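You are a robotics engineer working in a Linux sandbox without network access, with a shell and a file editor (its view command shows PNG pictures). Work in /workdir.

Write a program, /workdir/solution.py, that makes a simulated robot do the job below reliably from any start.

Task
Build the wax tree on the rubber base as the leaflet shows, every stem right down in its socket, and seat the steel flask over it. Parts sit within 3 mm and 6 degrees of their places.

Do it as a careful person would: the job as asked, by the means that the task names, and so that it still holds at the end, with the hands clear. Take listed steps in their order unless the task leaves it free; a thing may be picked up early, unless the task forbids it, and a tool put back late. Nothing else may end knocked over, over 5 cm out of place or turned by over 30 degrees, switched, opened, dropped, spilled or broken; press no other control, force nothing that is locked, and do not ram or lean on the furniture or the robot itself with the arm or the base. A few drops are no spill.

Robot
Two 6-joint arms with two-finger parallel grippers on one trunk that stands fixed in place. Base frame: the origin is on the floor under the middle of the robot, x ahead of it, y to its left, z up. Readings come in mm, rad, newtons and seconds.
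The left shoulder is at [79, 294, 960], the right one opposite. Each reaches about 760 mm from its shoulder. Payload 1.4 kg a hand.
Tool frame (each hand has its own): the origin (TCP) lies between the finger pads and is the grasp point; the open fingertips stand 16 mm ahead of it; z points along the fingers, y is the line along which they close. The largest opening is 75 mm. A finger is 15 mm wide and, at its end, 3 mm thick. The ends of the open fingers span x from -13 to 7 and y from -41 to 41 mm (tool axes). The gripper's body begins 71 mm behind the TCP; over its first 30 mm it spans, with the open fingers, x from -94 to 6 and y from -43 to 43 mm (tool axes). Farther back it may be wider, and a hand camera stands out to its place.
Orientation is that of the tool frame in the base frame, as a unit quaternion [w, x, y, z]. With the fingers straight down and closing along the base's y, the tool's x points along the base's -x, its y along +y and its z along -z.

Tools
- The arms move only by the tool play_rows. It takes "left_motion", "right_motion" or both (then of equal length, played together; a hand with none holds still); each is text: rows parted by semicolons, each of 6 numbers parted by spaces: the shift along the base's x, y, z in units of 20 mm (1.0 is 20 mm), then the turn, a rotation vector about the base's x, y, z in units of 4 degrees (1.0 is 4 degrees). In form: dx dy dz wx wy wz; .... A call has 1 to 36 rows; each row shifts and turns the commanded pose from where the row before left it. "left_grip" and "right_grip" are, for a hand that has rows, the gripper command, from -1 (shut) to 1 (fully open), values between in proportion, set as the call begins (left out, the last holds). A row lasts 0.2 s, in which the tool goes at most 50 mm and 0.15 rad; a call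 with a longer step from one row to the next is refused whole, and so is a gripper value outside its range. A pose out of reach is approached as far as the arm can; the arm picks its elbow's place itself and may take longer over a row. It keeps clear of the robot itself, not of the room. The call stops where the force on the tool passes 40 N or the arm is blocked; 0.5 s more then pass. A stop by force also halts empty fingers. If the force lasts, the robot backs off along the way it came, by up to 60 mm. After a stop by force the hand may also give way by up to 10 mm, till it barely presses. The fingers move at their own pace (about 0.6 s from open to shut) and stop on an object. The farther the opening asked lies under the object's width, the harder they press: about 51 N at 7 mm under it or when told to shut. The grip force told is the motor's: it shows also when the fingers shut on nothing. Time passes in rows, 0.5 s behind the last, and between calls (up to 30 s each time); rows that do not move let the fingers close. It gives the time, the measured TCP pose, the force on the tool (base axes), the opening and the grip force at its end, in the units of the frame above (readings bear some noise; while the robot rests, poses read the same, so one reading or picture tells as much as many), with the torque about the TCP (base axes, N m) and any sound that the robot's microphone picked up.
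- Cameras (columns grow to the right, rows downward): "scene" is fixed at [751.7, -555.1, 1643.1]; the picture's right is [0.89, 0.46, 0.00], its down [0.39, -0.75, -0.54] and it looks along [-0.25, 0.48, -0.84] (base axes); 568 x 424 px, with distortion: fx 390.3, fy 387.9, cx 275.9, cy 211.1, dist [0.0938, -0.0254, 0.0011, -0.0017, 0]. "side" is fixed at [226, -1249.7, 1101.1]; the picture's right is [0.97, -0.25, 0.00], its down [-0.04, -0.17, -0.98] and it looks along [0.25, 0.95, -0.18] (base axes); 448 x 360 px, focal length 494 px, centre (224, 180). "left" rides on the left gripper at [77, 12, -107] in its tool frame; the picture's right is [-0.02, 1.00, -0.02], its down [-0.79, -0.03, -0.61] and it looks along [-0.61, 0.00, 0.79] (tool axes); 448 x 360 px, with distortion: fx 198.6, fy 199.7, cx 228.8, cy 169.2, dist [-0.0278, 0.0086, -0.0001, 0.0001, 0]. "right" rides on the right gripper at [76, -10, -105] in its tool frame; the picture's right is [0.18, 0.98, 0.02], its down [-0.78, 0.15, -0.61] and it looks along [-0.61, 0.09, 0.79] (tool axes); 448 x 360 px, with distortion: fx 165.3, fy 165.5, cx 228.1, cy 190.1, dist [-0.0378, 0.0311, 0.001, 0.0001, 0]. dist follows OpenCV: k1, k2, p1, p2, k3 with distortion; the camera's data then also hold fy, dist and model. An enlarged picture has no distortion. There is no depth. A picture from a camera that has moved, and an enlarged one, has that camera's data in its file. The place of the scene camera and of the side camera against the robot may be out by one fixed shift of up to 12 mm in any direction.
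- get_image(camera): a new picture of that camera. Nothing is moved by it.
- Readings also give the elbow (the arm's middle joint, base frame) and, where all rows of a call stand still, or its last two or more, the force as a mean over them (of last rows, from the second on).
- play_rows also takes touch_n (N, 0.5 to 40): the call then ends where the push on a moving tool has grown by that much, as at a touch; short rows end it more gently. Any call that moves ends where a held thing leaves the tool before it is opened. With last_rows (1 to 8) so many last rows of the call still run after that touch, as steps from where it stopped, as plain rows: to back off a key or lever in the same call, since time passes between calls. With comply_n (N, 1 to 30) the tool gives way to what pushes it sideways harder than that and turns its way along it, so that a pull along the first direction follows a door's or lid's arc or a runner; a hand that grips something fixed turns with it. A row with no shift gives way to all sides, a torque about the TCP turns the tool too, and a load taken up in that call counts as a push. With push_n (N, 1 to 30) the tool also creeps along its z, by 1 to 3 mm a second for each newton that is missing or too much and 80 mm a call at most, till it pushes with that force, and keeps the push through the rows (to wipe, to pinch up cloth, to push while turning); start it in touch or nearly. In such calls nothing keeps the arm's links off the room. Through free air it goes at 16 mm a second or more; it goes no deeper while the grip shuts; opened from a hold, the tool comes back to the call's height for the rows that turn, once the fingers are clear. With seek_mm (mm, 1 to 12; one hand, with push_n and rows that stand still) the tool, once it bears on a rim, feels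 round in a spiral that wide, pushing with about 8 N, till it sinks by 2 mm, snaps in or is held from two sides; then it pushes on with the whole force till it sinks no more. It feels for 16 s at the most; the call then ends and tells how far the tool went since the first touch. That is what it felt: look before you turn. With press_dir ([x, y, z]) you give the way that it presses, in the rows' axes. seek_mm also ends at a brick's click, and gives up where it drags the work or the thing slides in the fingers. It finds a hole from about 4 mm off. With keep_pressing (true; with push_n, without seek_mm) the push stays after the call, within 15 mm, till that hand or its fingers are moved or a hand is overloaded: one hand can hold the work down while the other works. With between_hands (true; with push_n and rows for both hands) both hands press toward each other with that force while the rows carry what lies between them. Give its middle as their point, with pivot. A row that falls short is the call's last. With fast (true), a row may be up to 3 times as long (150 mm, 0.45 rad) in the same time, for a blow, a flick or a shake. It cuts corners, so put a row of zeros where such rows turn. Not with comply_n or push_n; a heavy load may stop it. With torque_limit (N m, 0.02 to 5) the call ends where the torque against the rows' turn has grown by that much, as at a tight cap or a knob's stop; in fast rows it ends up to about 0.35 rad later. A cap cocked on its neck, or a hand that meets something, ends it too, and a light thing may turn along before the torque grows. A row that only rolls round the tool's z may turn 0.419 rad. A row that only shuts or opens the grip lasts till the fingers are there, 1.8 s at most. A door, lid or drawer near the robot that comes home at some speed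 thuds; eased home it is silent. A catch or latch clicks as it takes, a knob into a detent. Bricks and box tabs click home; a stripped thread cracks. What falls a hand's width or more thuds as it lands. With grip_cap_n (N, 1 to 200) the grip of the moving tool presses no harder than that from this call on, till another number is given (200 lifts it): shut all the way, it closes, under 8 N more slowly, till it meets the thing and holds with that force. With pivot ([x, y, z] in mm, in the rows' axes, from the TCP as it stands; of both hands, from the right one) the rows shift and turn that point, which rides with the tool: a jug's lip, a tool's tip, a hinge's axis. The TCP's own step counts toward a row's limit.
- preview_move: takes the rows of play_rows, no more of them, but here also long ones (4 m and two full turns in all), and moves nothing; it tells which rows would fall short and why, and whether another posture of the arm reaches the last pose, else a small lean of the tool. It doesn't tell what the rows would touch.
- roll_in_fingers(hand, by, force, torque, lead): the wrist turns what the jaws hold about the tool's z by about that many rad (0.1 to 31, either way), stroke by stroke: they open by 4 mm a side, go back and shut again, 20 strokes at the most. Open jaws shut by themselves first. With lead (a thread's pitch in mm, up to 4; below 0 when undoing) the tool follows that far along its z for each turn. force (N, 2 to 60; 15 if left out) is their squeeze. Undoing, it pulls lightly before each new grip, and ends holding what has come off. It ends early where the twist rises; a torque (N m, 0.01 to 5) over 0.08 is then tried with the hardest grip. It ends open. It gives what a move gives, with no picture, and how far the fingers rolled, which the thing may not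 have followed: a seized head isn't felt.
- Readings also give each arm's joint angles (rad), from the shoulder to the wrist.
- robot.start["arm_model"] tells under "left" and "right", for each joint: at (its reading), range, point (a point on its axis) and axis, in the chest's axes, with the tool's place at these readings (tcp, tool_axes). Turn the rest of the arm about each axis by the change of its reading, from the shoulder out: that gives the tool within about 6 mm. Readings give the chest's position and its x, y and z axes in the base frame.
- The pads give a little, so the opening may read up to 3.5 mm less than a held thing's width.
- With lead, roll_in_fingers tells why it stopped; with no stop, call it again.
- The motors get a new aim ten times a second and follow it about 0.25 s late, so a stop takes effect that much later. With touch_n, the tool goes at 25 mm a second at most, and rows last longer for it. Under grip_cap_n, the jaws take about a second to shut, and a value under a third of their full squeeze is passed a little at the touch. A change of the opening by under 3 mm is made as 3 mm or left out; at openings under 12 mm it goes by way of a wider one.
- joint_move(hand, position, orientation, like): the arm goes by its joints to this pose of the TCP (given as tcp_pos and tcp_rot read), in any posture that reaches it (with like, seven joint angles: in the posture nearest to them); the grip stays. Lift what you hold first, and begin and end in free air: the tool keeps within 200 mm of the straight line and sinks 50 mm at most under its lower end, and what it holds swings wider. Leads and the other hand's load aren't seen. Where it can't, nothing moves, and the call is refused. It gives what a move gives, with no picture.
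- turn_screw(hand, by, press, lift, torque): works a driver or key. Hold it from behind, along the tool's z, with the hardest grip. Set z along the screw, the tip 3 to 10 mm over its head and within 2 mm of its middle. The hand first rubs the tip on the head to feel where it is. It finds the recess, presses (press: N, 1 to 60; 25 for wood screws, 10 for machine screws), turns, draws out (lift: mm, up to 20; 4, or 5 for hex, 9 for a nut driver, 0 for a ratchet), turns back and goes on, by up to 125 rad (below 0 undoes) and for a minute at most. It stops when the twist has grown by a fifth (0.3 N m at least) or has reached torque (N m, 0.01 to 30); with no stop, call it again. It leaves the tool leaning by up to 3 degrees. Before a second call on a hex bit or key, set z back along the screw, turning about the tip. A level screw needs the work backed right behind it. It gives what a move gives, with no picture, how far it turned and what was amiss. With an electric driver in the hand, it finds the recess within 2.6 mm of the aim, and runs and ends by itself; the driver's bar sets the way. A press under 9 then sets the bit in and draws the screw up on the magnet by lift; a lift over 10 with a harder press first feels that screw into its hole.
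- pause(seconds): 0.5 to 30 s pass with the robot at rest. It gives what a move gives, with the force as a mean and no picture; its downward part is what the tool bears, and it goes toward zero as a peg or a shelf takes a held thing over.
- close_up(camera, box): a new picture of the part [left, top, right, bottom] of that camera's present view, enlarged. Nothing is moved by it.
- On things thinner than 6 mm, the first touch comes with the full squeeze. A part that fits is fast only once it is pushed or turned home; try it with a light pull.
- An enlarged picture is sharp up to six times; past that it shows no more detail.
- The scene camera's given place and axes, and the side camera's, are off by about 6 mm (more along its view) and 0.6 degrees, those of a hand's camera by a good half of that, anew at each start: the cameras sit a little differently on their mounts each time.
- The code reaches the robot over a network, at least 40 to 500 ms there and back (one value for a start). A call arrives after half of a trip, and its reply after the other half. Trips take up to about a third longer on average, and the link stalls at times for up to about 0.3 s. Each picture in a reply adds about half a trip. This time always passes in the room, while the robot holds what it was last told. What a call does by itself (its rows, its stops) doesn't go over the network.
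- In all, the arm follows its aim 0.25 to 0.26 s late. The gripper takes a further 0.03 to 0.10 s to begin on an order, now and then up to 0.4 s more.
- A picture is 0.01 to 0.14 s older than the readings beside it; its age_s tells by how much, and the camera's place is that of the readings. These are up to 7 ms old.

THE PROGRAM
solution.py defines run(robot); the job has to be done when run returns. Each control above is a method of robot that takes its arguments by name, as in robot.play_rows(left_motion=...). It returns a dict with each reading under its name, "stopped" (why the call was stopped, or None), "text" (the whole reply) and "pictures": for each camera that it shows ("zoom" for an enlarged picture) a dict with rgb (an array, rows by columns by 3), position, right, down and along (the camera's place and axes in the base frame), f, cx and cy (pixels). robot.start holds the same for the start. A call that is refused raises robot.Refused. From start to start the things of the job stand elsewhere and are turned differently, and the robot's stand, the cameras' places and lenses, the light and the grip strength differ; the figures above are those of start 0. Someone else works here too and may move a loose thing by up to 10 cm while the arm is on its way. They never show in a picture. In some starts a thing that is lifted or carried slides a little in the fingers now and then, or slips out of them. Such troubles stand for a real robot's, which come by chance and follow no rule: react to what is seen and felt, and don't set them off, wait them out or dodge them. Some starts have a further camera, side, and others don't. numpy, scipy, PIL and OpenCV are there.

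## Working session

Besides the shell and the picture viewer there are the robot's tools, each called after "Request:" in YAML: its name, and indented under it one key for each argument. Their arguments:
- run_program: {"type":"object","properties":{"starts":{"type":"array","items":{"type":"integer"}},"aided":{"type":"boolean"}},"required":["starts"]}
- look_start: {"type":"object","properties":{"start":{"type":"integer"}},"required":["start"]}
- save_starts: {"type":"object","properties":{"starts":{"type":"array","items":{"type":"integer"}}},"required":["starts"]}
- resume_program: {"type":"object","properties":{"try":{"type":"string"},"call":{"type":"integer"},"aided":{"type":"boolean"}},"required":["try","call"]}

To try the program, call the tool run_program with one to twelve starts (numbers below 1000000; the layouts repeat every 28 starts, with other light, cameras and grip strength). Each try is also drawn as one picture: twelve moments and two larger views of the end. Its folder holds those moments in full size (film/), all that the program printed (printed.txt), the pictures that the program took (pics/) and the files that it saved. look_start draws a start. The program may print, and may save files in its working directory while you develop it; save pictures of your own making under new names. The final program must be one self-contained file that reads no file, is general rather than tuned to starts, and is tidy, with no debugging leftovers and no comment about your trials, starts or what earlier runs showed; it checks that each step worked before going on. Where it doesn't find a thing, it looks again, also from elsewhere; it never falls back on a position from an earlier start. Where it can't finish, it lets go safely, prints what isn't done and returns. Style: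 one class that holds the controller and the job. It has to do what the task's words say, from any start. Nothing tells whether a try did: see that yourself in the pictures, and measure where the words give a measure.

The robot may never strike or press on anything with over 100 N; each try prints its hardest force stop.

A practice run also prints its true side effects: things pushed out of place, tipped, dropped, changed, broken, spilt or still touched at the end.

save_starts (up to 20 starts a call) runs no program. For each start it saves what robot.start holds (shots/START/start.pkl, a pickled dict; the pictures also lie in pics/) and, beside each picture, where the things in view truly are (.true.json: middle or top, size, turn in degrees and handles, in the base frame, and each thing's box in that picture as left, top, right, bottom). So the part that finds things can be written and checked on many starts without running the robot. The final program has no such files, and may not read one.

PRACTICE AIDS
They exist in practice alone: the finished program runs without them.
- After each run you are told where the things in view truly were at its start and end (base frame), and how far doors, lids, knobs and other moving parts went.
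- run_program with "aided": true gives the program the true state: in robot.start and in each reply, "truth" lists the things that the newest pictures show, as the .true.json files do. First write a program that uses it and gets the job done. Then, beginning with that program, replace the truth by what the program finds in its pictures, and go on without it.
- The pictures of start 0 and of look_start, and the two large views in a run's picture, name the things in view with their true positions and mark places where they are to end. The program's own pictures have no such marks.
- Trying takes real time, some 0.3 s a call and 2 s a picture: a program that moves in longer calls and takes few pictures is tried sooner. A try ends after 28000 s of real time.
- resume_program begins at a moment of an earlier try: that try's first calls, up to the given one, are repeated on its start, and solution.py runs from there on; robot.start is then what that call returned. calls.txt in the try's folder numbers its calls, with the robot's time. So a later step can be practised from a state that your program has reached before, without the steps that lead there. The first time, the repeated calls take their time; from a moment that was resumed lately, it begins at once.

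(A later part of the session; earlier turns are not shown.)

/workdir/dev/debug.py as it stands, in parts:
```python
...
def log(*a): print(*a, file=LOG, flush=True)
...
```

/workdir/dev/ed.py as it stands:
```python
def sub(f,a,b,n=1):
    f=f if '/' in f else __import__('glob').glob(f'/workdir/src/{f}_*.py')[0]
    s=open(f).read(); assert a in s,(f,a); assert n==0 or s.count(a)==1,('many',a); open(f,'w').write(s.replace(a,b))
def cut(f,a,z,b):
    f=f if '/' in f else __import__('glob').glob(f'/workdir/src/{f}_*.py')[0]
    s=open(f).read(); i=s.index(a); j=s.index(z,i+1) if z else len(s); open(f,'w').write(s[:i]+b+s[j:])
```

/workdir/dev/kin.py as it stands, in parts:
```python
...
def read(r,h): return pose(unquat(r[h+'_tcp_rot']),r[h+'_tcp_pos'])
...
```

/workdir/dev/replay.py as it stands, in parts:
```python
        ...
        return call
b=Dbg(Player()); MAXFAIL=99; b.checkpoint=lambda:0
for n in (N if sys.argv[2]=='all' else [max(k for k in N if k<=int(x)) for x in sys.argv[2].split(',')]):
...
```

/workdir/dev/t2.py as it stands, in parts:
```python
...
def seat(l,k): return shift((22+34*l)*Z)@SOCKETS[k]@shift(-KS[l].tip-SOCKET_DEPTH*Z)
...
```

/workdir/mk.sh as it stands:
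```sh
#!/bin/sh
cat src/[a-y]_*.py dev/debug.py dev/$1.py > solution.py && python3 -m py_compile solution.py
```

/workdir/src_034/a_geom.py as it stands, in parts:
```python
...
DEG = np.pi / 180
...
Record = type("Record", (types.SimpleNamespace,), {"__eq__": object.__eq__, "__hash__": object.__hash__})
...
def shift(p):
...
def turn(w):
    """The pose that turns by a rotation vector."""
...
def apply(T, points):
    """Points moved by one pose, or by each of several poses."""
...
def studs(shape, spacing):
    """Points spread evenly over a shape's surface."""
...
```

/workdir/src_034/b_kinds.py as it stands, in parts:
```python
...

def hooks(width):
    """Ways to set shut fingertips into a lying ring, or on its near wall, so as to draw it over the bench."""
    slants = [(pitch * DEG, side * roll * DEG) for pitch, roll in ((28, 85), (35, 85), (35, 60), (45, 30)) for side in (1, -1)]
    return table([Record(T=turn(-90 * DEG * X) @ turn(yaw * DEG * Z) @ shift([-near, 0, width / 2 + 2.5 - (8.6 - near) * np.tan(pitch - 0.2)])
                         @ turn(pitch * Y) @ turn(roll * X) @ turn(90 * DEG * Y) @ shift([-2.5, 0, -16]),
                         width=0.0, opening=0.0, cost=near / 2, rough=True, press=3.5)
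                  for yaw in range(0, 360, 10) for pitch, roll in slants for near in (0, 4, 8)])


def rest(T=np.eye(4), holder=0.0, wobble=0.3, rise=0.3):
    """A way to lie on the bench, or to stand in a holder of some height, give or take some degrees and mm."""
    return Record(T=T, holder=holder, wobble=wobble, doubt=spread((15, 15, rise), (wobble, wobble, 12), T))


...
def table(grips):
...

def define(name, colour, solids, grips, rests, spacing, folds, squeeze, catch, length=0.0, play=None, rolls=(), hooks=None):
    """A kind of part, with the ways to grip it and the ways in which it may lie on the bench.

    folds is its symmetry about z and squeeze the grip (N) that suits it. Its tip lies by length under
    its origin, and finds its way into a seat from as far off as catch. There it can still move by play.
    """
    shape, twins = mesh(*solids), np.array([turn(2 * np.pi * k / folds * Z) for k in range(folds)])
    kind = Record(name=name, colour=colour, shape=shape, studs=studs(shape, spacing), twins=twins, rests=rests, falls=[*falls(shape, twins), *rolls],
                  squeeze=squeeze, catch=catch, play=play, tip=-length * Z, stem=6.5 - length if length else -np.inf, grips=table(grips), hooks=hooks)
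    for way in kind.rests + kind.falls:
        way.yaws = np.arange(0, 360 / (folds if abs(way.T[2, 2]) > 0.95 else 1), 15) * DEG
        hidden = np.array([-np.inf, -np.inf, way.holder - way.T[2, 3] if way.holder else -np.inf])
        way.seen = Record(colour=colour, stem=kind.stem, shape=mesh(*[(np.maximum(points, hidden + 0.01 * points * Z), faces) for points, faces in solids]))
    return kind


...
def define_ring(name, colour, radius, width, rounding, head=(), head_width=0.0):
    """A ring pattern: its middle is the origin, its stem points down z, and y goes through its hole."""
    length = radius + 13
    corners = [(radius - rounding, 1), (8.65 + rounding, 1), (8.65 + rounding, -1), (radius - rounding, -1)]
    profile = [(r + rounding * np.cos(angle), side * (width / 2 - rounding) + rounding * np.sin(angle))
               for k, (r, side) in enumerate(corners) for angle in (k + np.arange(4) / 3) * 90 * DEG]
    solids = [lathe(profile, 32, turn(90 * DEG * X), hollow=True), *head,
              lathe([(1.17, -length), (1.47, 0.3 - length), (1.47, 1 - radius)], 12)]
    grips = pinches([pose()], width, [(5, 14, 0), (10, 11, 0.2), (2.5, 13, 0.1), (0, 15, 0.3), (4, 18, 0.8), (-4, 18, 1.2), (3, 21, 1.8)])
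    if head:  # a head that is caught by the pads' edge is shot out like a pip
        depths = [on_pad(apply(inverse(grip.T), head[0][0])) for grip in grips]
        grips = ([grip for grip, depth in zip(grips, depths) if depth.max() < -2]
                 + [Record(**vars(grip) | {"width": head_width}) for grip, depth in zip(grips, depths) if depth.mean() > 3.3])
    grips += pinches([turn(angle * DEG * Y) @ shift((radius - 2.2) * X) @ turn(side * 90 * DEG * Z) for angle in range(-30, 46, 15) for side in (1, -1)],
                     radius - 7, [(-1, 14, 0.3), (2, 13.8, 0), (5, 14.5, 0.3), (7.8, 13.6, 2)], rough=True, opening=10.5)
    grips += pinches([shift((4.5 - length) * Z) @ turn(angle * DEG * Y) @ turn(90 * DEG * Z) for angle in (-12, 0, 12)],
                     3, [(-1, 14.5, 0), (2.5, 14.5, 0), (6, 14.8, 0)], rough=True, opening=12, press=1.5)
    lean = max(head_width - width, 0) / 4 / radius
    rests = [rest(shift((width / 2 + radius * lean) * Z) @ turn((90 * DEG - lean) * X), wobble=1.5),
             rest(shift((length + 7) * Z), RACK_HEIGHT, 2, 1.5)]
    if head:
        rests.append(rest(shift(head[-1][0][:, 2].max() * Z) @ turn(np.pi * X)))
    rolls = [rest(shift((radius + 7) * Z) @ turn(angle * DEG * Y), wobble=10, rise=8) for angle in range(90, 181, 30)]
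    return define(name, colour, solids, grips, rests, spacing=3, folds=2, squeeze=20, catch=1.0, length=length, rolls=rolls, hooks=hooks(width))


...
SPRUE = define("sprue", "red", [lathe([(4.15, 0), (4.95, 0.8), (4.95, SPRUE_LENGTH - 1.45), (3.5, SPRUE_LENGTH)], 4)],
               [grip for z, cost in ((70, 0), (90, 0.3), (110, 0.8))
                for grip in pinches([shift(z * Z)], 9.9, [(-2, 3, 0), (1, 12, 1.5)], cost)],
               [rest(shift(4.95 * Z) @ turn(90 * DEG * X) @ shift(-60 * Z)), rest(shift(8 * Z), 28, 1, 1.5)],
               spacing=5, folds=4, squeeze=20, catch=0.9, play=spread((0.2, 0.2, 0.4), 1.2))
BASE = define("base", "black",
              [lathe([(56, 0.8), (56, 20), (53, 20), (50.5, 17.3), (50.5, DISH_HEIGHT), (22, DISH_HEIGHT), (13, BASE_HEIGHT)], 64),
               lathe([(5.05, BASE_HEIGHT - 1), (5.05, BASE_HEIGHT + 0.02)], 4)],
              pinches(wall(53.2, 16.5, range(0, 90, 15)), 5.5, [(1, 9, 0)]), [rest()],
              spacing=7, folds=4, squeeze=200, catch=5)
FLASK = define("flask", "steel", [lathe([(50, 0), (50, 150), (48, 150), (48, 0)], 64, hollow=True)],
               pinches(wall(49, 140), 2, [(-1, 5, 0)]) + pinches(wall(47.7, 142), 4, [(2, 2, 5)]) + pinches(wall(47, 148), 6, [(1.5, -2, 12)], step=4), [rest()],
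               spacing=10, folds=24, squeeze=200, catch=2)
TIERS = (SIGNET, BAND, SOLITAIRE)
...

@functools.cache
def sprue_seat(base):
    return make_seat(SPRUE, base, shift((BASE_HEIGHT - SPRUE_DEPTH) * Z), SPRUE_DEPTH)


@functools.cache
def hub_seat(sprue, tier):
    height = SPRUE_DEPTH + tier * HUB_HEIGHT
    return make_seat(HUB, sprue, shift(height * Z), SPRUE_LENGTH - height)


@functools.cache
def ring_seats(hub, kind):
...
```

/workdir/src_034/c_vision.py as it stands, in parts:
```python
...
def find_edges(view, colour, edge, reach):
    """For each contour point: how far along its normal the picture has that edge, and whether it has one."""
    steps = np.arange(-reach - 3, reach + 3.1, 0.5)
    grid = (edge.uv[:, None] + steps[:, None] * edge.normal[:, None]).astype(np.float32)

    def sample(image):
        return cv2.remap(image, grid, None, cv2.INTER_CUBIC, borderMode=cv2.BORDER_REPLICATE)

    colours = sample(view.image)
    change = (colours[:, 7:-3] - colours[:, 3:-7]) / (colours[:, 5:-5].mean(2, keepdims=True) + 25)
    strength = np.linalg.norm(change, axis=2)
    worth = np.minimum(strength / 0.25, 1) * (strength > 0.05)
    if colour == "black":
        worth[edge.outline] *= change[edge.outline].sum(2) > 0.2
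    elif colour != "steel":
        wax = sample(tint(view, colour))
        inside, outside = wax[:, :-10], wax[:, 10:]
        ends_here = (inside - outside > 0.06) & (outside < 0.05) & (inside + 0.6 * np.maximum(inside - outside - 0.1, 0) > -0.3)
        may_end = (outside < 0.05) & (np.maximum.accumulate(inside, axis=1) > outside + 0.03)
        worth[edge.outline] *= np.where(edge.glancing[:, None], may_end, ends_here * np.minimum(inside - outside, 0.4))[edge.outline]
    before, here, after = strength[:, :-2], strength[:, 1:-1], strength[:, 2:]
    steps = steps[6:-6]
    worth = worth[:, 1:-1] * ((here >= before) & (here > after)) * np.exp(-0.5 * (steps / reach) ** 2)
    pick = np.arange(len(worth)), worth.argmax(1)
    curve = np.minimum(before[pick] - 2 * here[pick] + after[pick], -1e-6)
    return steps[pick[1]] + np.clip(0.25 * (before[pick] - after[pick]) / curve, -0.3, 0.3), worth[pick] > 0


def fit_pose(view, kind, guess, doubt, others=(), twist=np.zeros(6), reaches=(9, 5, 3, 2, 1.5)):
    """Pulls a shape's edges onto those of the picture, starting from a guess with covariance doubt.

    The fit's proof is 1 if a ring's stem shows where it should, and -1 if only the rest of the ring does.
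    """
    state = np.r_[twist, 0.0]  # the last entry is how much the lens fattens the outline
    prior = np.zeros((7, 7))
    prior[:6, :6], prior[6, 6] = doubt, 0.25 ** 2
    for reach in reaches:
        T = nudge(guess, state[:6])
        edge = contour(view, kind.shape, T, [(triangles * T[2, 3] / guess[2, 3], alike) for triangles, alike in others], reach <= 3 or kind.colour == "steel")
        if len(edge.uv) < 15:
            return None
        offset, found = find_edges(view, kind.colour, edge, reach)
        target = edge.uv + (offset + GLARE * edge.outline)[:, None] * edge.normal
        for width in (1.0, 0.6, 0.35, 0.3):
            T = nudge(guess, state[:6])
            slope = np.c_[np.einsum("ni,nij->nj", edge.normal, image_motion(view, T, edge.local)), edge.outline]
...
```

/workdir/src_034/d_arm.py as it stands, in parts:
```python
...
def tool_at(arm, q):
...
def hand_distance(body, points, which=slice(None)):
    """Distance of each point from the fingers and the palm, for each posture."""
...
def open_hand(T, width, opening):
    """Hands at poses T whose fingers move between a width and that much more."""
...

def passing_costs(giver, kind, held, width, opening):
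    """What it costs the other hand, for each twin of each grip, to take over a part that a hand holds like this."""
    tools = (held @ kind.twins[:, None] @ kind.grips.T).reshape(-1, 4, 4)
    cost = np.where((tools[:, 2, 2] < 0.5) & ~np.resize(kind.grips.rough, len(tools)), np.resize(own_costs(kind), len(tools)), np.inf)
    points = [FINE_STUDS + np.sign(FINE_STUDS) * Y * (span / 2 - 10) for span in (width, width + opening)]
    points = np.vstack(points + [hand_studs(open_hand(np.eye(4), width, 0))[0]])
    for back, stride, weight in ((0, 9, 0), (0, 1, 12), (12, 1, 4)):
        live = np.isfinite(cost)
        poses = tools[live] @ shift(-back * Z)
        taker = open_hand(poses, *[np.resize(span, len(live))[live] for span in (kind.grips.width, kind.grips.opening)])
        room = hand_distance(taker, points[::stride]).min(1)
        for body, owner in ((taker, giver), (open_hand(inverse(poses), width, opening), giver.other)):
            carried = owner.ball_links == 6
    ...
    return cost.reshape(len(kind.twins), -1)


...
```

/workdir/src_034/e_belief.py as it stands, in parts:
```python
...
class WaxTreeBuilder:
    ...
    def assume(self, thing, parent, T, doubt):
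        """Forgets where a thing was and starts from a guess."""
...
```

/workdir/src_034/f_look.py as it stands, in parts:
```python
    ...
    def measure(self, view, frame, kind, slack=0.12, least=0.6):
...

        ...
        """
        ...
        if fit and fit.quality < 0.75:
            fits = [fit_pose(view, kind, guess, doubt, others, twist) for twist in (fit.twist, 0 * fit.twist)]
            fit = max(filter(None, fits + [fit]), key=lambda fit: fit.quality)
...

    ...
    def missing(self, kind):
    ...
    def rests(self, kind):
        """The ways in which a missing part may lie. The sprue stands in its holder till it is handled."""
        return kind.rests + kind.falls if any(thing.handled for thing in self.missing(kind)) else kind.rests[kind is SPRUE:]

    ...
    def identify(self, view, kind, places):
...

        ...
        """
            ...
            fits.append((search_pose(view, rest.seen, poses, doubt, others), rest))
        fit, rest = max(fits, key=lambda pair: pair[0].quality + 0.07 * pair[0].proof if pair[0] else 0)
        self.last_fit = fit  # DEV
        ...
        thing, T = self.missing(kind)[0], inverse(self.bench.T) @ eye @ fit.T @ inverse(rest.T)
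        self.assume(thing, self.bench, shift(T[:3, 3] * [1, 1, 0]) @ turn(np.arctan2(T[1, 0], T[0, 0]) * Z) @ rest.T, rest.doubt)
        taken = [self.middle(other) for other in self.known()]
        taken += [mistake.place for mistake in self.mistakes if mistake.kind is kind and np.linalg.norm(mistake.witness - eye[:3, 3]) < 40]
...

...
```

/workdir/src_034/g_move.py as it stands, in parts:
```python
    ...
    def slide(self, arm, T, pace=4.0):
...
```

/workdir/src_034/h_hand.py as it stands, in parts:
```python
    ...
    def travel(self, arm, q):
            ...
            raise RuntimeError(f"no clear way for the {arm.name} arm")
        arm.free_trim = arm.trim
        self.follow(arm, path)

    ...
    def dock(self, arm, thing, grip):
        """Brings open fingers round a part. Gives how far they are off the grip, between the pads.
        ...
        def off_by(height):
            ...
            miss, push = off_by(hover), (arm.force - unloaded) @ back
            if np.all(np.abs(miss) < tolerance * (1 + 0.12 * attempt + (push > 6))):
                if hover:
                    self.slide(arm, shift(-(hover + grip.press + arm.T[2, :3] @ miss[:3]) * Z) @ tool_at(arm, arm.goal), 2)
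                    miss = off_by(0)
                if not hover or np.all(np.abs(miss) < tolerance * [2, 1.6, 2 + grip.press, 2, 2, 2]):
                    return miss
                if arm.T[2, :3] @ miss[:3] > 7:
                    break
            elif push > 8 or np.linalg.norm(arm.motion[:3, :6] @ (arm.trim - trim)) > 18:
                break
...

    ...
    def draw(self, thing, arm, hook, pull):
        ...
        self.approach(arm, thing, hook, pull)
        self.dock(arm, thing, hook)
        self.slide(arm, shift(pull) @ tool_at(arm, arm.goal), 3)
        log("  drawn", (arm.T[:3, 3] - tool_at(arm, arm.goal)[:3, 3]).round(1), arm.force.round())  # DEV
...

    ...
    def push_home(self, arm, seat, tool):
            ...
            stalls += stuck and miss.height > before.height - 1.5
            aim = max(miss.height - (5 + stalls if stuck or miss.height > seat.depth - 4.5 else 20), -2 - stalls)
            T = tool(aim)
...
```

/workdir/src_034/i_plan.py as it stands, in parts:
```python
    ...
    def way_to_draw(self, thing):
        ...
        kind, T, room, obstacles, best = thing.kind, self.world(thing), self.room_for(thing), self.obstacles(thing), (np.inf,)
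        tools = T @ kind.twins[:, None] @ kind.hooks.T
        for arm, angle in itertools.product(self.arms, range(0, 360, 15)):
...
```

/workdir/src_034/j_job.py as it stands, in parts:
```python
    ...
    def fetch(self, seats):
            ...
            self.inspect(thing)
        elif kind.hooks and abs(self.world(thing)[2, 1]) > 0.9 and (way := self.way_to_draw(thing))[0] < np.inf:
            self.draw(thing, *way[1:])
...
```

View /workdir/v/a.png

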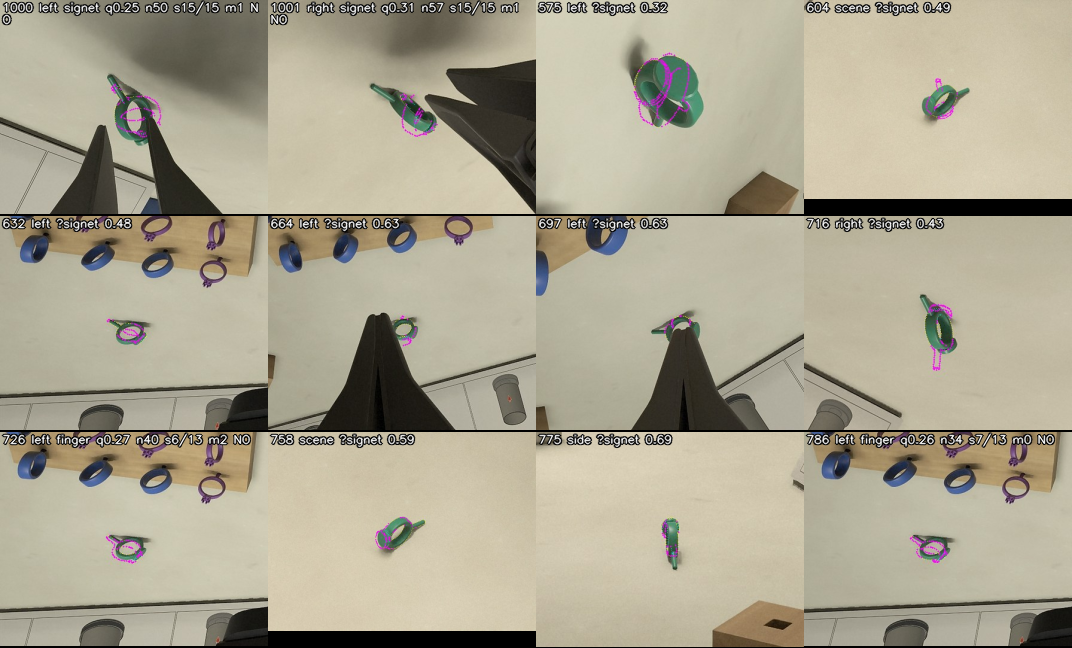

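```bash
cd /workdir; cat > dev/stall.py <<'E'
import sys,glob,re,numpy as np
N=0;H=[]
for d in sorted(sum([glob.glob(f'/workdir/runs/{p}_*') for p in sys.argv[1:]],[])):
    L=[l for l in open(d+'/log.txt') if not l.startswith('    ')]; i=0
    for i,l in enumerate(L):
        if not l.startswith('INSERT'): continue
        F=[];end=''
        for m in L[i+1:]:
            if m.startswith('  fit'): F.append([float(x) for x in re.findall(r'-?\d+\.?\d*',m)])
            elif m.startswith('TROUBLE'): end=m[8:50]; break
            elif m.startswith('  ck'): break
        if not F: continue
        F=np.array(F); N+=1; ring=not l.split()[1] in('hub','sprue','flask')
        if ring: H.append(len(F))
        f=np.linalg.norm(F[:,7:10]-F[0,7:10],axis=1).max()
        if end or len(F)>(9 if ring else 14) or f>8: print(d[-11:],int(F[0,0]),l.split()[1],' '.join(f'{np.hypot(r[1],r[2]):.1f}/{r[3]:.1f}' for r in F[-12:]),'F',round(f),end.strip())
print(N,np.bincount(H))
E
python3 dev/stall.py 030 034
```

```text
030_start29 143 sprue 0.1/18.3 0.9/13.9 0.2/13.1 0.1/7.3 0.1/6.5 0.4/5.2 0.5/15.4 0.4/12.3 0.4/12.7 0.2/7.0 0.1/-2.1 0.1/-0.4 F 7 
030_start29 707 wide 1.0/29.6 3.5/8.0 0.7/6.7 0.4/1.1 0.7/-0.5 0.1/0.1 F 9 
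030_start29 774 wide 2.3/29.4 0.8/9.0 1.3/6.9 0.6/9.2 0.4/3.1 1.5/-1.2 F 3 [794] the wide band is not where it was
030_start32 770 wide 5.0/37.5 F 0 [773] the wide band is not where it was
030_start32 782 wide 3.3/29.0 1.8/10.7 1.3/9.6 0.6/10.1 F 3 [794] the wide band is not where it was
030_start32 802 wide 1.5/8.4 0.9/10.1 1.6/8.3 0.7/9.7 0.6/8.8 0.9/2.1 4.8/10.0 1.1/8.9 1.7/10.1 1.4/9.2 0.7/8.2 0.5/3.9 F 7 [843] the wide band is not where it was
030_start32 852 wide 1.2/32.7 0.4/7.0 0.2/2.0 F 3 [861] the wide band is not where it was
030_start32 869 wide 1.6/26.3 2.0/10.4 0.9/9.6 1.3/9.6 1.2/9.4 1.5/8.5 2.6/10.3 1.3/9.9 2.0/9.1 0.4/9.1 0.5/3.1 F 4 [902] the wide band is not where it was
030_start34 143 sprue 3.1/16.6 1.6/16.5 0.9/16.5 0.5/15.9 0.8/16.2 0.9/16.2 0.3/16.6 0.4/15.9 5.1/16.7 1.1/16.5 1.2/16.2 5.1/16.2 F 4 [313] the sprue does not go in
030_start34 404 sprue 0.6/15.9 0.2/15.4 0.2/15.3 0.2/15.0 1.1/17.8 1.8/18.5 1.3/17.6 1.5/19.9 0.8/16.9 0.5/15.8 0.1/15.2 0.3/15.3 F 6 [530] the sprue does not go in
030_start36 155 sprue 0.9/15.1 1.5/15.9 0.3/15.1 1.1/17.8 1.1/17.5 0.5/18.6 0.3/14.5 1.1/15.4 0.4/14.8 0.2/9.1 0.3/1.3 0.2/0.9 F 3 
030_start37 623 wide 0.2/2.6 0.7/2.4 2.7/7.9 0.2/10.1 0.6/4.0 0.1/4.0 4.3/8.8 1.5/9.9 0.3/9.4 0.1/3.1 0.2/0.1 0.3/-0.0 F 8 
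030_start37 969 solitaire 0.5/27.8 3.8/8.6 1.6/9.0 0.5/9.0 0.2/3.1 0.2/0.2 0.2/0.3 F 10 
030_start41 590 wide 0.6/3.8 5.9/16.8 0.9/7.2 0.9/7.4 0.6/6.7 0.1/5.2 0.6/7.4 0.4/2.9 0.4/2.5 0.5/2.0 0.4/1.7 0.2/0.6 F 9 
034_start43 260 hub 0.4/1.7 2.2/107.0 1.6/107.0 0.1/106.9 0.3/98.9 0.3/78.3 0.9/58.9 0.9/39.8 0.7/20.8 0.4/1.1 0.3/0.4 0.6/0.4 F 2 
034_start43 364 signet 4.5/30.3 3.8/8.9 1.3/8.4 0.7/8.9 1.2/7.8 F 10 [380] the signet ring is not where it was
034_start43 763 wide 2.9/31.3 4.4/9.3 1.3/9.2 1.7/10.9 0.3/7.3 0.5/5.0 1.1/0.3 5.4/9.4 0.4/10.5 0.6/2.1 0.4/-0.2 0.3/-0.1 F 2 
034_start43 929 wide 7.0/31.4 1.8/8.8 1.3/11.8 1.1/9.4 1.2/10.1 5.5/7.4 0.9/8.5 0.5/3.1 0.5/0.1 0.4/0.1 F 3 
034_start46 165 sprue 2.0/36.6 0.2/19.4 0.9/14.4 0.8/14.5 0.4/13.9 0.4/11.3 0.2/5.4 0.3/-0.8 0.2/-0.1 F 4 [195] the sprue sits badly
112 [ 0  1  0  1  1  6 23 27 11  2  1  1  1  1  0  0  0  1  0  1]
```

```bash
cd /workdir; export OMP_NUM_THREADS=1 OPENBLAS_NUM_THREADS=1; cat > /tmp/e7.py <<'E'
exec(open('/workdir/dev/ed.py').read())
sub('c','''worth[edge.outline] *= change[edge.outline].sum(2) > 0.2''','''worth[edge.outline] *= np.clip(change[edge.outline].sum(2) - 0.2, 0, 1.5)''')
sub('f','''fits = [fit_pose(view, kind, guess, doubt, others, twist) for twist in (fit.twist, 0 * fit.twist)]''',
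'''fits = [fit_pose(view, kind, guess, doubt, others, share * fit.twist, reach) for share, reach in ((1, 9), (0, 9), (0, 20))]''')
sub('c','''twist=np.zeros(6), reaches=(9, 5, 3, 2, 1.5)):''','''twist=np.zeros(6), first_reach=9):''')
sub('c','''    for reach in reaches:
''','''    for reach in [reach for reach in (20, 14, 9, 5, 3, 2, 1.5) if reach <= first_reach]:
''')
sub('f','''        return kind.rests + kind.falls if any(thing.handled for thing in self.missing(kind)) else kind.rests[kind is SPRUE:]''',
'''        fallen = kind not in (BASE, FLASK) and any(thing.handled for thing in self.missing(kind))
        return kind.rests + kind.falls if fallen else kind.rests[kind is SPRUE:]''')
sub('f','''pair[0].quality + 0.07 * pair[0].proof if pair[0] else 0)''','''pair[0].quality + 0.07 * pair[0].proof - 0.004 * pair[1].wobble if pair[0] else 0)''')
sub('f','''        self.assume(thing, self.bench, shift(T[:3, 3] * [1, 1, 0]) @ turn(np.arctan2(T[1, 0], T[0, 0]) * Z) @ rest.T, rest.doubt)
''','''        if rest in kind.rests:
            T = shift(T[:3, 3] * [1, 1, 0]) @ turn(np.arctan2(T[1, 0], T[0, 0]) * Z)
        self.assume(thing, self.bench, T @ rest.T, rest.doubt)
''')
sub('b','''for angle in range(90, 181, 30)]''','''for angle in range(65, 181, 23)]''')
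cut('b','def hooks(width):','def rest(T=','')
sub('b',''', rolls=(), hooks=None):''',''', rolls=()):''')
sub('b',''', grips=table(grips), hooks=hooks)''',''', grips=table(grips))''')
sub('b',''', rolls=rolls, hooks=hooks(width))''',''', rolls=rolls)''')
sub('d','''def passing_costs(giver''','''@functools.cache
def hooks(kind):
    """Ways to lay shut fingertips on a lying ring so as to draw it over the bench; best on its far wall, where they can't tip it up."""
    ways = list(itertools.product(range(0, 360, 10), ((13.5, 0), (10.5, 3), (0, 20), (-8, 22)), ((28, 85), (35, 85), (35, 60), (45, 30)), (1, -1)))
    tools = np.array([turn(yaw * DEG * Z) @ shift([far, 0, 10]) @ turn(pitch * DEG * Y) @ turn(side * roll * DEG * X) @ turn(90 * DEG * Y) @ shift([-2.5, 0, -16])
                      for yaw, (far, _), (pitch, roll), side in ways])
    for _ in range(5):
        tools[:, 2, 3] -= hand_distance(open_hand(tools, 0, 0), apply(turn(90 * DEG * X), studs(kind.shape, 1.5))).min(1)
    return table([Record(T=turn(-90 * DEG * X) @ T, width=0.0, opening=0.0, cost=way[1][1], rough=True, press=3.0) for T, way in zip(tools, ways)])


def passing_costs(giver''')
sub('i','kind.hooks','hooks(kind)',0)
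sub('j','elif kind.hooks and abs','elif kind in TIERS and abs')
sub('h','''        self.dock(arm, thing, hook)
''','''        thing.handled = True
        self.dock(arm, thing, hook)
''')
sub('h','''            if np.all(np.abs(miss) < tolerance * (1 + 0.12 * attempt + (push > 6))):
                if hover:
                    self.slide(arm, shift(-(hover + grip.press + arm.T[2, :3] @ miss[:3]) * Z) @ tool_at(arm, arm.goal), 2)
                    miss = off_by(0)
                if not hover or np.all(np.abs(miss) < tolerance * [2, 1.6, 2 + grip.press, 2, 2, 2]):
                    return miss
                if arm.T[2, :3] @ miss[:3] > 7:
                    break
''','''            if np.all(np.abs(miss - up * np.clip(up @ miss, -hover / 4, hover / 4)) < tolerance * (1 + 0.12 * attempt + (push > 6))):
                if hover:
                    self.slide(arm, shift(-(hover + grip.press + up @ miss) * Z) @ tool_at(arm, arm.goal), 2)
                    miss = off_by(0)
                if not hover or np.all(np.abs(miss - up * np.clip(up @ miss, -grip.press, 0)) < tolerance * [2, 1.6, 2 + grip.press, 2, 2, 2]):
                    return miss
                if up @ miss > 7:
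                    break
''')
sub('h','''        trim = arm.trim
        for attempt in range(10):''','''        trim, up = arm.trim, np.r_[arm.T[2, :3], 0, 0, 0]
        for attempt in range(10):''')
sub('h','''(5 + stalls if stuck or miss.height > seat.depth - 4.5 else 20)''','''(3.5 + stalls if stuck else 5 if miss.height > seat.depth - 4.5 else 20)''')
E
python3 /tmp/e7.py; python3 dev/replay.py 034_start43 104,110,122; grep "base\|hole\|TROUB" runs/r034_s43r/log.txt | cut -c1-110;  python3 dev/replay.py 034_start46 866; grep "signet" runs/r034_s46r/log.txt | cut -c1-110 | head; python3 dev/p2.py 18,12,17 v | grep "DRAW\|ok\|Key" | cut -c1-200
```

```text
/workdir/runs/r034_s43r
      [106] right base q1.00 n805 s0/0 m7 [ 2.1 -7.4 10.9 -1.1 -0.5  0.2]
  hole 0.45079562958280417 10.963321506613468
      [106] right base q0.99 n805 s0/0 m2 [-0.  -0.1  1.5  0.1 -0.   0.3]
PICK base [ 509. -200.  756.] right 5.5 [ -0.    0.   -1.    1.  -53.2  25.5] pitch 90
      [114] right base q0.52 n262 s0/0 m4 NO [ 5.4 -5.6 -2.6 -0.8 -0.2  0.6]
      [115] left base q0.77 n586 s0/0 m2 [ 1.3  1.2 -3.   0.2  0.1  0.4]
      [117] right base q0.57 n222 s0/0 m3 NO [ 4.  -5.9 -1.2 -0.9 -0.4 -0.1]
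      [118] left base q0.80 n548 s0/0 m1 [ 0.3  0.1  0.1 -0.   0.1 -0.2]
      [121] right base q0.46 n224 s0/0 m7 NO [ 2.2  0.  -2.2 -0.5 -5.  -0.2]
      [122] left base q0.64 n493 s0/0 m2** [ 0.6  5.9 -0.9  0.5  0.4  0.2]
      [125] right base q0.98 n624 s0/0 m3 [ 1.2  0.2  8.7  0.7  0.2 -1.5]
      [126] left base q0.65 n496 s0/0 m12** [-0.5  5.9 -9.4 -0.1  0.2 -0.5]
SET base [320.   -55.   742.59] right
TROUBLE [128] no clear way for the right arm
/workdir/runs/r034_s46r
SEARCH signet ring
    [872] identify left signet ring [659.  45. 732.] 0.94 True
TROUBLE [872] a signet ring was missing
DRAW signet ring [691.  33. 737.] left 0.0 [-0.9  0.2  0.4  9.  11.3  8.7] pitch 32 [-60.   0.   0.]
18 ok {'PICK': 19, 'SET': 2, 'INSERT': 17, 'PASS': 4, 'INSPECT': 1, 'DRAW': 1} calls 713 rows 4852 t 55 [497. -93.] 45 19 set()
DRAW signet ring [ 767. -162.  751.] right 0.0 [ -0.1  -0.5  -0.9   3.4 -10.8   6.5] pitch 34 [-38. -65.   0.]
12 KeyError('gave up') {'PICK': 6, 'SET': 2, 'INSERT': 4, 'PASS': 2, 'INSPECT': 5, 'DRAW': 1, 'TROUBLE': 3} calls 245 rows 1533 t 23 [ 498. -100.] 42 28 {'no hand can take the signet ring'}
DRAW signet ring [726. 211. 749.] left 0.0 [-0.   0.9  0.5 14.6 -7.  10.9] pitch 41 [-60.   0.   0.]
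17 KeyError('gave up') {'PICK': 14, 'SET': 3, 'INSERT': 10, 'PASS': 4, 'INSPECT': 4, 'DRAW': 1, 'END': 1, 'TROUBLE': 3, 'ASIDE': 1, 'SEARCH': 1} calls 530 rows 3814 t 46 [ 595. -151.] 130 20 {'no hand
```

```bash
cd /workdir; export OMP_NUM_THREADS=1 OPENBLAS_NUM_THREADS=1; sed -i 's/^b=Dbg(Player()); MAXFAIL=99; b.checkpoint=lambda:0$/b=Dbg(Player()); MAXFAIL=99; b.checkpoint=lambda:0\nif len(sys.argv)>3: exec(open(sys.argv[3]).read())/' dev/replay.py; cat > /tmp/h.py <<'E'
_f=fit_pose
def fit_pose(view,kind,guess,doubt,others=(),twist=np.zeros(6),first_reach=9):
    f=_f(view,kind,guess,doubt,others,twist,first_reach)
    if view.n in (114,122) : print(view.n,first_reach,twist[:3].round(1),f.twist[:3].round(1),round(f.quality,2),np.sqrt(doubt.diagonal()[:3]).round(1))
    return f
E
python3 dev/replay.py 034_start43 110 /tmp/h.py | head -40
```

```text
114 9 [ 2.9 -2.8  3.1] [ 5.5 -5.6 -2.7] 0.52 [5.9 6.7 7.1]
114 9 [ 5.5 -5.6 -2.7] [ 5.5 -5.6 -2.8] 0.5 [5.9 6.7 7.1]
114 9 [ 0. -0. -0.] [ 0.7 -2.5  3. ] 0.29 [5.9 6.7 7.1]
114 20 [ 0. -0. -0.] [ 4.7 -6.2 -2. ] 0.45 [5.9 6.7 7.1]
114 9 [ 3.  -2.8  2.8] [ 5.4 -5.5 -2.5] 0.52 [6.7 7.4 7.1]
114 9 [ 5.4 -5.5 -2.5] [ 5.4 -5.6 -2.6] 0.52 [6.7 7.4 7.1]
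114 9 [ 0. -0. -0.] [ 0.9 -2.3  2.7] 0.3 [6.7 7.4 7.1]
114 20 [ 0. -0. -0.] [ 4.3 -6.3 -1.5] 0.47 [6.7 7.4 7.1]
114 9 [ 2.9 -2.8  3.1] [ 5.5 -5.6 -2.7] 0.52 [5.9 6.7 7.1]
114 9 [ 5.5 -5.6 -2.7] [ 5.5 -5.6 -2.8] 0.5 [5.9 6.7 7.1]
114 9 [ 0. -0. -0.] [ 0.7 -2.5  3. ] 0.29 [5.9 6.7 7.1]
114 20 [ 0. -0. -0.] [ 4.7 -6.2 -2. ] 0.45 [5.9 6.7 7.1]
114 9 [ 2.9 -2.8  3.1] [ 5.4 -5.6 -2.6] 0.51 [6.1 6.9 7.1]
114 9 [ 5.4 -5.6 -2.6] [ 5.4 -5.6 -2.6] 0.52 [6.1 6.9 7.1]
114 9 [ 0. -0. -0.] [ 0.6 -2.4  3.1] 0.3 [6.1 6.9 7.1]
114 20 [ 0. -0. -0.] [ 4.6 -6.2 -1.8] 0.48 [6.1 6.9 7.1]
122 9 [-2.8  3.8 -3.9] [ 0.5  5.9 -1. ] 0.64 [6.3 6.4 7.5]
122 9 [ 0.5  5.9 -1. ] [ 0.6  5.9 -0.9] 0.64 [6.3 6.4 7.5]
122 9 [ 0.  0. -0.] [-3.8 -2.  -2.2] 0.42 [6.3 6.4 7.5]
122 20 [ 0.  0. -0.] [ 0.5  5.9 -1. ] 0.63 [6.3 6.4 7.5]
122 9 [-3.   3.7 -3.9] [ 0.5  6.  -1. ] 0.64 [7.3 6.6 8. ]
122 9 [ 0.5  6.  -1. ] [ 0.5  5.9 -1. ] 0.65 [7.3 6.6 8. ]
122 9 [ 0.  0. -0.] [-0.4  1.2 -1.2] 0.4 [7.3 6.6 8. ]
122 20 [ 0.  0. -0.] [ 0.5  5.9 -1. ] 0.65 [7.3 6.6 8. ]
122 9 [-2.8  3.8 -3.9] [ 0.5  5.9 -1. ] 0.64 [6.3 6.4 7.5]
122 9 [ 0.5  5.9 -1. ] [ 0.6  5.9 -0.9] 0.64 [6.3 6.4 7.5]
122 9 [ 0.  0. -0.] [-3.8 -2.  -2.2] 0.42 [6.3 6.4 7.5]
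122 20 [ 0.  0. -0.] [ 0.5  5.9 -1. ] 0.63 [6.3 6.4 7.5]
/workdir/runs/r034_s43r
```

```bash
cd /workdir; export OMP_NUM_THREADS=1 OPENBLAS_NUM_THREADS=1; cat > /tmp/e7.py <<'E'
exec(open('/workdir/dev/ed.py').read())
sub('c','''np.clip(change[edge.outline].sum(2) - 0.2, 0, 1.5)''','''(change[edge.outline].sum(2) > 0.2) * np.minimum(colours[edge.outline, 10:].mean(2) / 140, 1) ** 2''')
E
python3 /tmp/e7.py; python3 dev/replay.py 034_start43 0,104,110,122; grep "base\|hole\|TROUB\|finger" runs/r034_s43r/log.txt | cut -c1-110; grep "finger" runs/034_start43/log.txt | head -20 | cut -c1-110
```

```text
/workdir/runs/r034_s43r
      [2] scene finger q0.98 n708 s0/0 m1 [ 0.   0.  10.4  0.1  0.5  0.9]
    [2] identify scene base [ 498. -211.  751.] 0.98 True
      [3] scene finger q0.88 n376 s0/0 m0 [-0.7  6.2  1.3 -0.2  0.1 -0.5]
      [5] scene finger q0.82 n164 s18/18 m0 [ 1.1 -3.2 -0.3 -0.  -0.1  0.5]
      [6] scene finger q0.93 n207 s17/17 m1 [ 0.2 -6.2  0.1 -0.4  0.   0.3]
      [7] scene finger q0.93 n96 s0/0 m0 [ 0.1 -0.4 -5.9  0.4  0.3 -0.5]
      [8] scene finger q0.83 n70 s0/0 m0 [ 0.6  0.7 -6.   0.2  0.1  0.3]
      [9] scene finger q0.92 n147 s0/0 m0 [-0.9 -0.3 -0.8  0.2  0.6 -0.2]
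      [10] scene finger q0.89 n181 s0/0 m0 [ 2.3  3.6  1.4 -0.1  0.4  0.1]
      [12] scene finger q0.94 n298 s0/0 m0 [-0.2 -0.2 -4.5 -0.1  0.1  0. ]
      [14] scene finger q0.89 n328 s0/0 m0 [ 0.   0.1 -3.7 -0.1  0.1 -0. ]
      [15] scene finger q0.93 n377 s0/0 m0 [-0.2 -0.  -2.8  0.1  0.   0. ]
      [16] scene finger q0.97 n269 s0/0 m0 [-0.7 -2.7 -1.8 -0.5  0.2 -0.1]
      [22] scene finger q0.90 n224 s21/21 m0 [-0.1 -3.7 -0.5 -0.6 -0.1  0.2]
      [23] scene finger q0.94 n247 s23/23 m0 [-0.  -4.9 -0.5 -0.5 -0.   0.3]
      [24] scene finger q0.97 n80 s0/0 m1 [ -2.2   1.  -12.4  -0.4  -0.1   0.1]
      [25] scene finger q0.90 n92 s0/0 m0 [-0.2  0.1 -2.9  0.3 -0.2  0.3]
      [26] scene finger q0.90 n198 s0/0 m0 [ 0.  -0.1  0.7 -0.   0.   0. ]
      [32] left finger q0.77 n221 s0/0 m7 [ 4.5 -2.  -5.   0.1  0.3  0.6]
      [45] left finger q0.85 n167 s0/0 m0 [-1.4  1.2 -1.1  0.2  0.2  0.2]
      [47] left finger q0.86 n286 s0/0 m18 [ 0.6 -0.6 -1.7 -0.4  0.1 -1. ]
      [52] right finger q0.78 n195 s0/0 m1 [ 1.1 -0.6 -2.3  0.1  0.2  0.1]
      [55] right base q0.97 n658 s0/0 m3 [ 0.3 -2.9 -1.6 -0.1  0.1 -0.3]
      [66] right finger q0.80 n242 s0/0 m1 [ 0.5 -0.3 -0.7 -0.1  0.1  0.2]
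      [73] scene base q0.98 n711 s0/0 m2 [-0.7 -0.3 -0.6  0.  -0.   0. ]
      [78] left base q0.98 n587 s0/0 m4 [-8.  -1.5  5.3 -0.7  0.8 -0.4]
      [106] right base q1.00 n802 s0/0 m7 [ 2.1 -7.4 10.9 -1.1 -0.5  0.2]
  hole 0.45109547464092997 10.978681774467534
      [106] right base q0.99 n802 s0/0 m2 [-0.  -0.1  1.5  0.1 -0.   0.2]
PICK base [ 509. -200.  756.] right 5.5 [ -0.    0.   -1.    1.  -53.2  25.5] pitch 90
      [114] right base q0.97 n662 s0/0 m10 [ 1.6 -5.8  8.8 -0.1 -0.1  0.5]
      [115] left base q0.77 n579 s0/0 m2 [ 0.8  0.9 -2.3  0.2  0.2  0. ]
      [117] right base q0.97 n639 s0/0 m4 [-2.7 -0.2  0.5  0.5 -0.  -0.3]
      [118] left base q0.80 n533 s0/0 m1 [ 0.3  0.2  0.  -0.   0.1  0.2]
      [121] right base q0.98 n638 s0/0 m3 [2.8 0.6 0.3 0.5 0.5 2.3]
      [122] left base q0.65 n493 s0/0 m1** [ 1.1  0.5 -0.6 -0.  -0.1  0.2]
      [125] right base q0.97 n619 s0/0 m3 [1.2 0.2 8.6 0.7 0.2 0. ]
      [126] left base q0.62 n492 s0/0 m11** [-0.6  5.8 -9.4 -0.1  0.2 -0.5]
SET base [320.   -55.   742.61] right
TROUBLE [127] no clear way for the right arm
      [2] scene finger q0.98 n708 s0/0 m1 [ 0.   0.  10.4  0.1  0.5  0.9]
      [3] scene finger q0.88 n376 s0/0 m0 [-0.7  6.2  1.3 -0.2  0.1 -0.5]
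      [5] scene finger q0.82 n164 s18/18 m0 [ 1.1 -3.2 -0.3 -0.  -0.1  0.5]
      [6] scene finger q0.93 n207 s17/17 m1 [ 0.2 -6.2  0.1 -0.4  0.   0.3]
      [7] scene finger q0.93 n96 s0/0 m0 [ 0.1 -0.4 -5.9  0.4  0.3 -0.5]
      [8] scene finger q0.83 n70 s0/0 m0 [ 0.6  0.7 -6.   0.2  0.1  0.3]
      [9] scene finger q0.92 n147 s0/0 m0 [-0.9 -0.3 -0.8  0.2  0.6 -0.2]
      [10] scene finger q0.89 n181 s0/0 m0 [ 2.3  3.6  1.4 -0.1  0.4  0.1]
      [12] scene finger q0.94 n298 s0/0 m0 [-0.2 -0.2 -4.5 -0.1  0.1  0. ]
      [14] scene finger q0.89 n328 s0/0 m0 [ 0.   0.1 -3.7 -0.1  0.1 -0. ]
      [15] scene finger q0.93 n377 s0/0 m0 [-0.2 -0.  -2.8  0.1  0.   0. ]
      [16] scene finger q0.97 n269 s0/0 m0 [-0.7 -2.7 -1.8 -0.5  0.2 -0.1]
      [22] scene finger q0.90 n224 s21/21 m0 [-0.1 -3.7 -0.5 -0.6 -0.1  0.2]
      [23] scene finger q0.94 n247 s23/23 m0 [-0.  -4.9 -0.5 -0.5 -0.   0.3]
      [24] scene finger q0.97 n80 s0/0 m1 [ -2.2   1.  -12.4  -0.4  -0.1   0.1]
      [25] scene finger q0.90 n92 s0/0 m0 [-0.2  0.1 -2.9  0.3 -0.2  0.3]
      [26] scene finger q0.90 n198 s0/0 m0 [ 0.  -0.1  0.7 -0.   0.   0. ]
      [32] left finger q0.77 n221 s0/0 m7 [ 4.5 -2.  -4.9  0.1  0.3  0.6]
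      [45] left finger q0.86 n168 s0/0 m0 [-1.6  1.5 -1.   0.2  0.1  0.3]
      [47] left finger q0.88 n290 s0/0 m19 [ 0.6 -0.6 -1.7 -0.4  0.1 -1. ]
```

```bash
cd /workdir; ./mk.sh x6; rm -rf src_034; cp -r src src_035; cat > tr.sh <<'E'
#!/bin/sh
for d in runs/$1_start*; do echo "== ${d#runs/}"; grep -v "^    " $d/log.txt | grep "TROUBLE\|MISTAKE\|INSPECT\|ASIDE\|DRAW\|Error\|missing \['\|unsure \['" | sed 's/  */ /g; s/TROUBLE //; s/the //g' | cut -c1-${2:-90} | tr '\n' ';'; echo; done
E
chmod +x tr.sh
```

```text
(no output)
```

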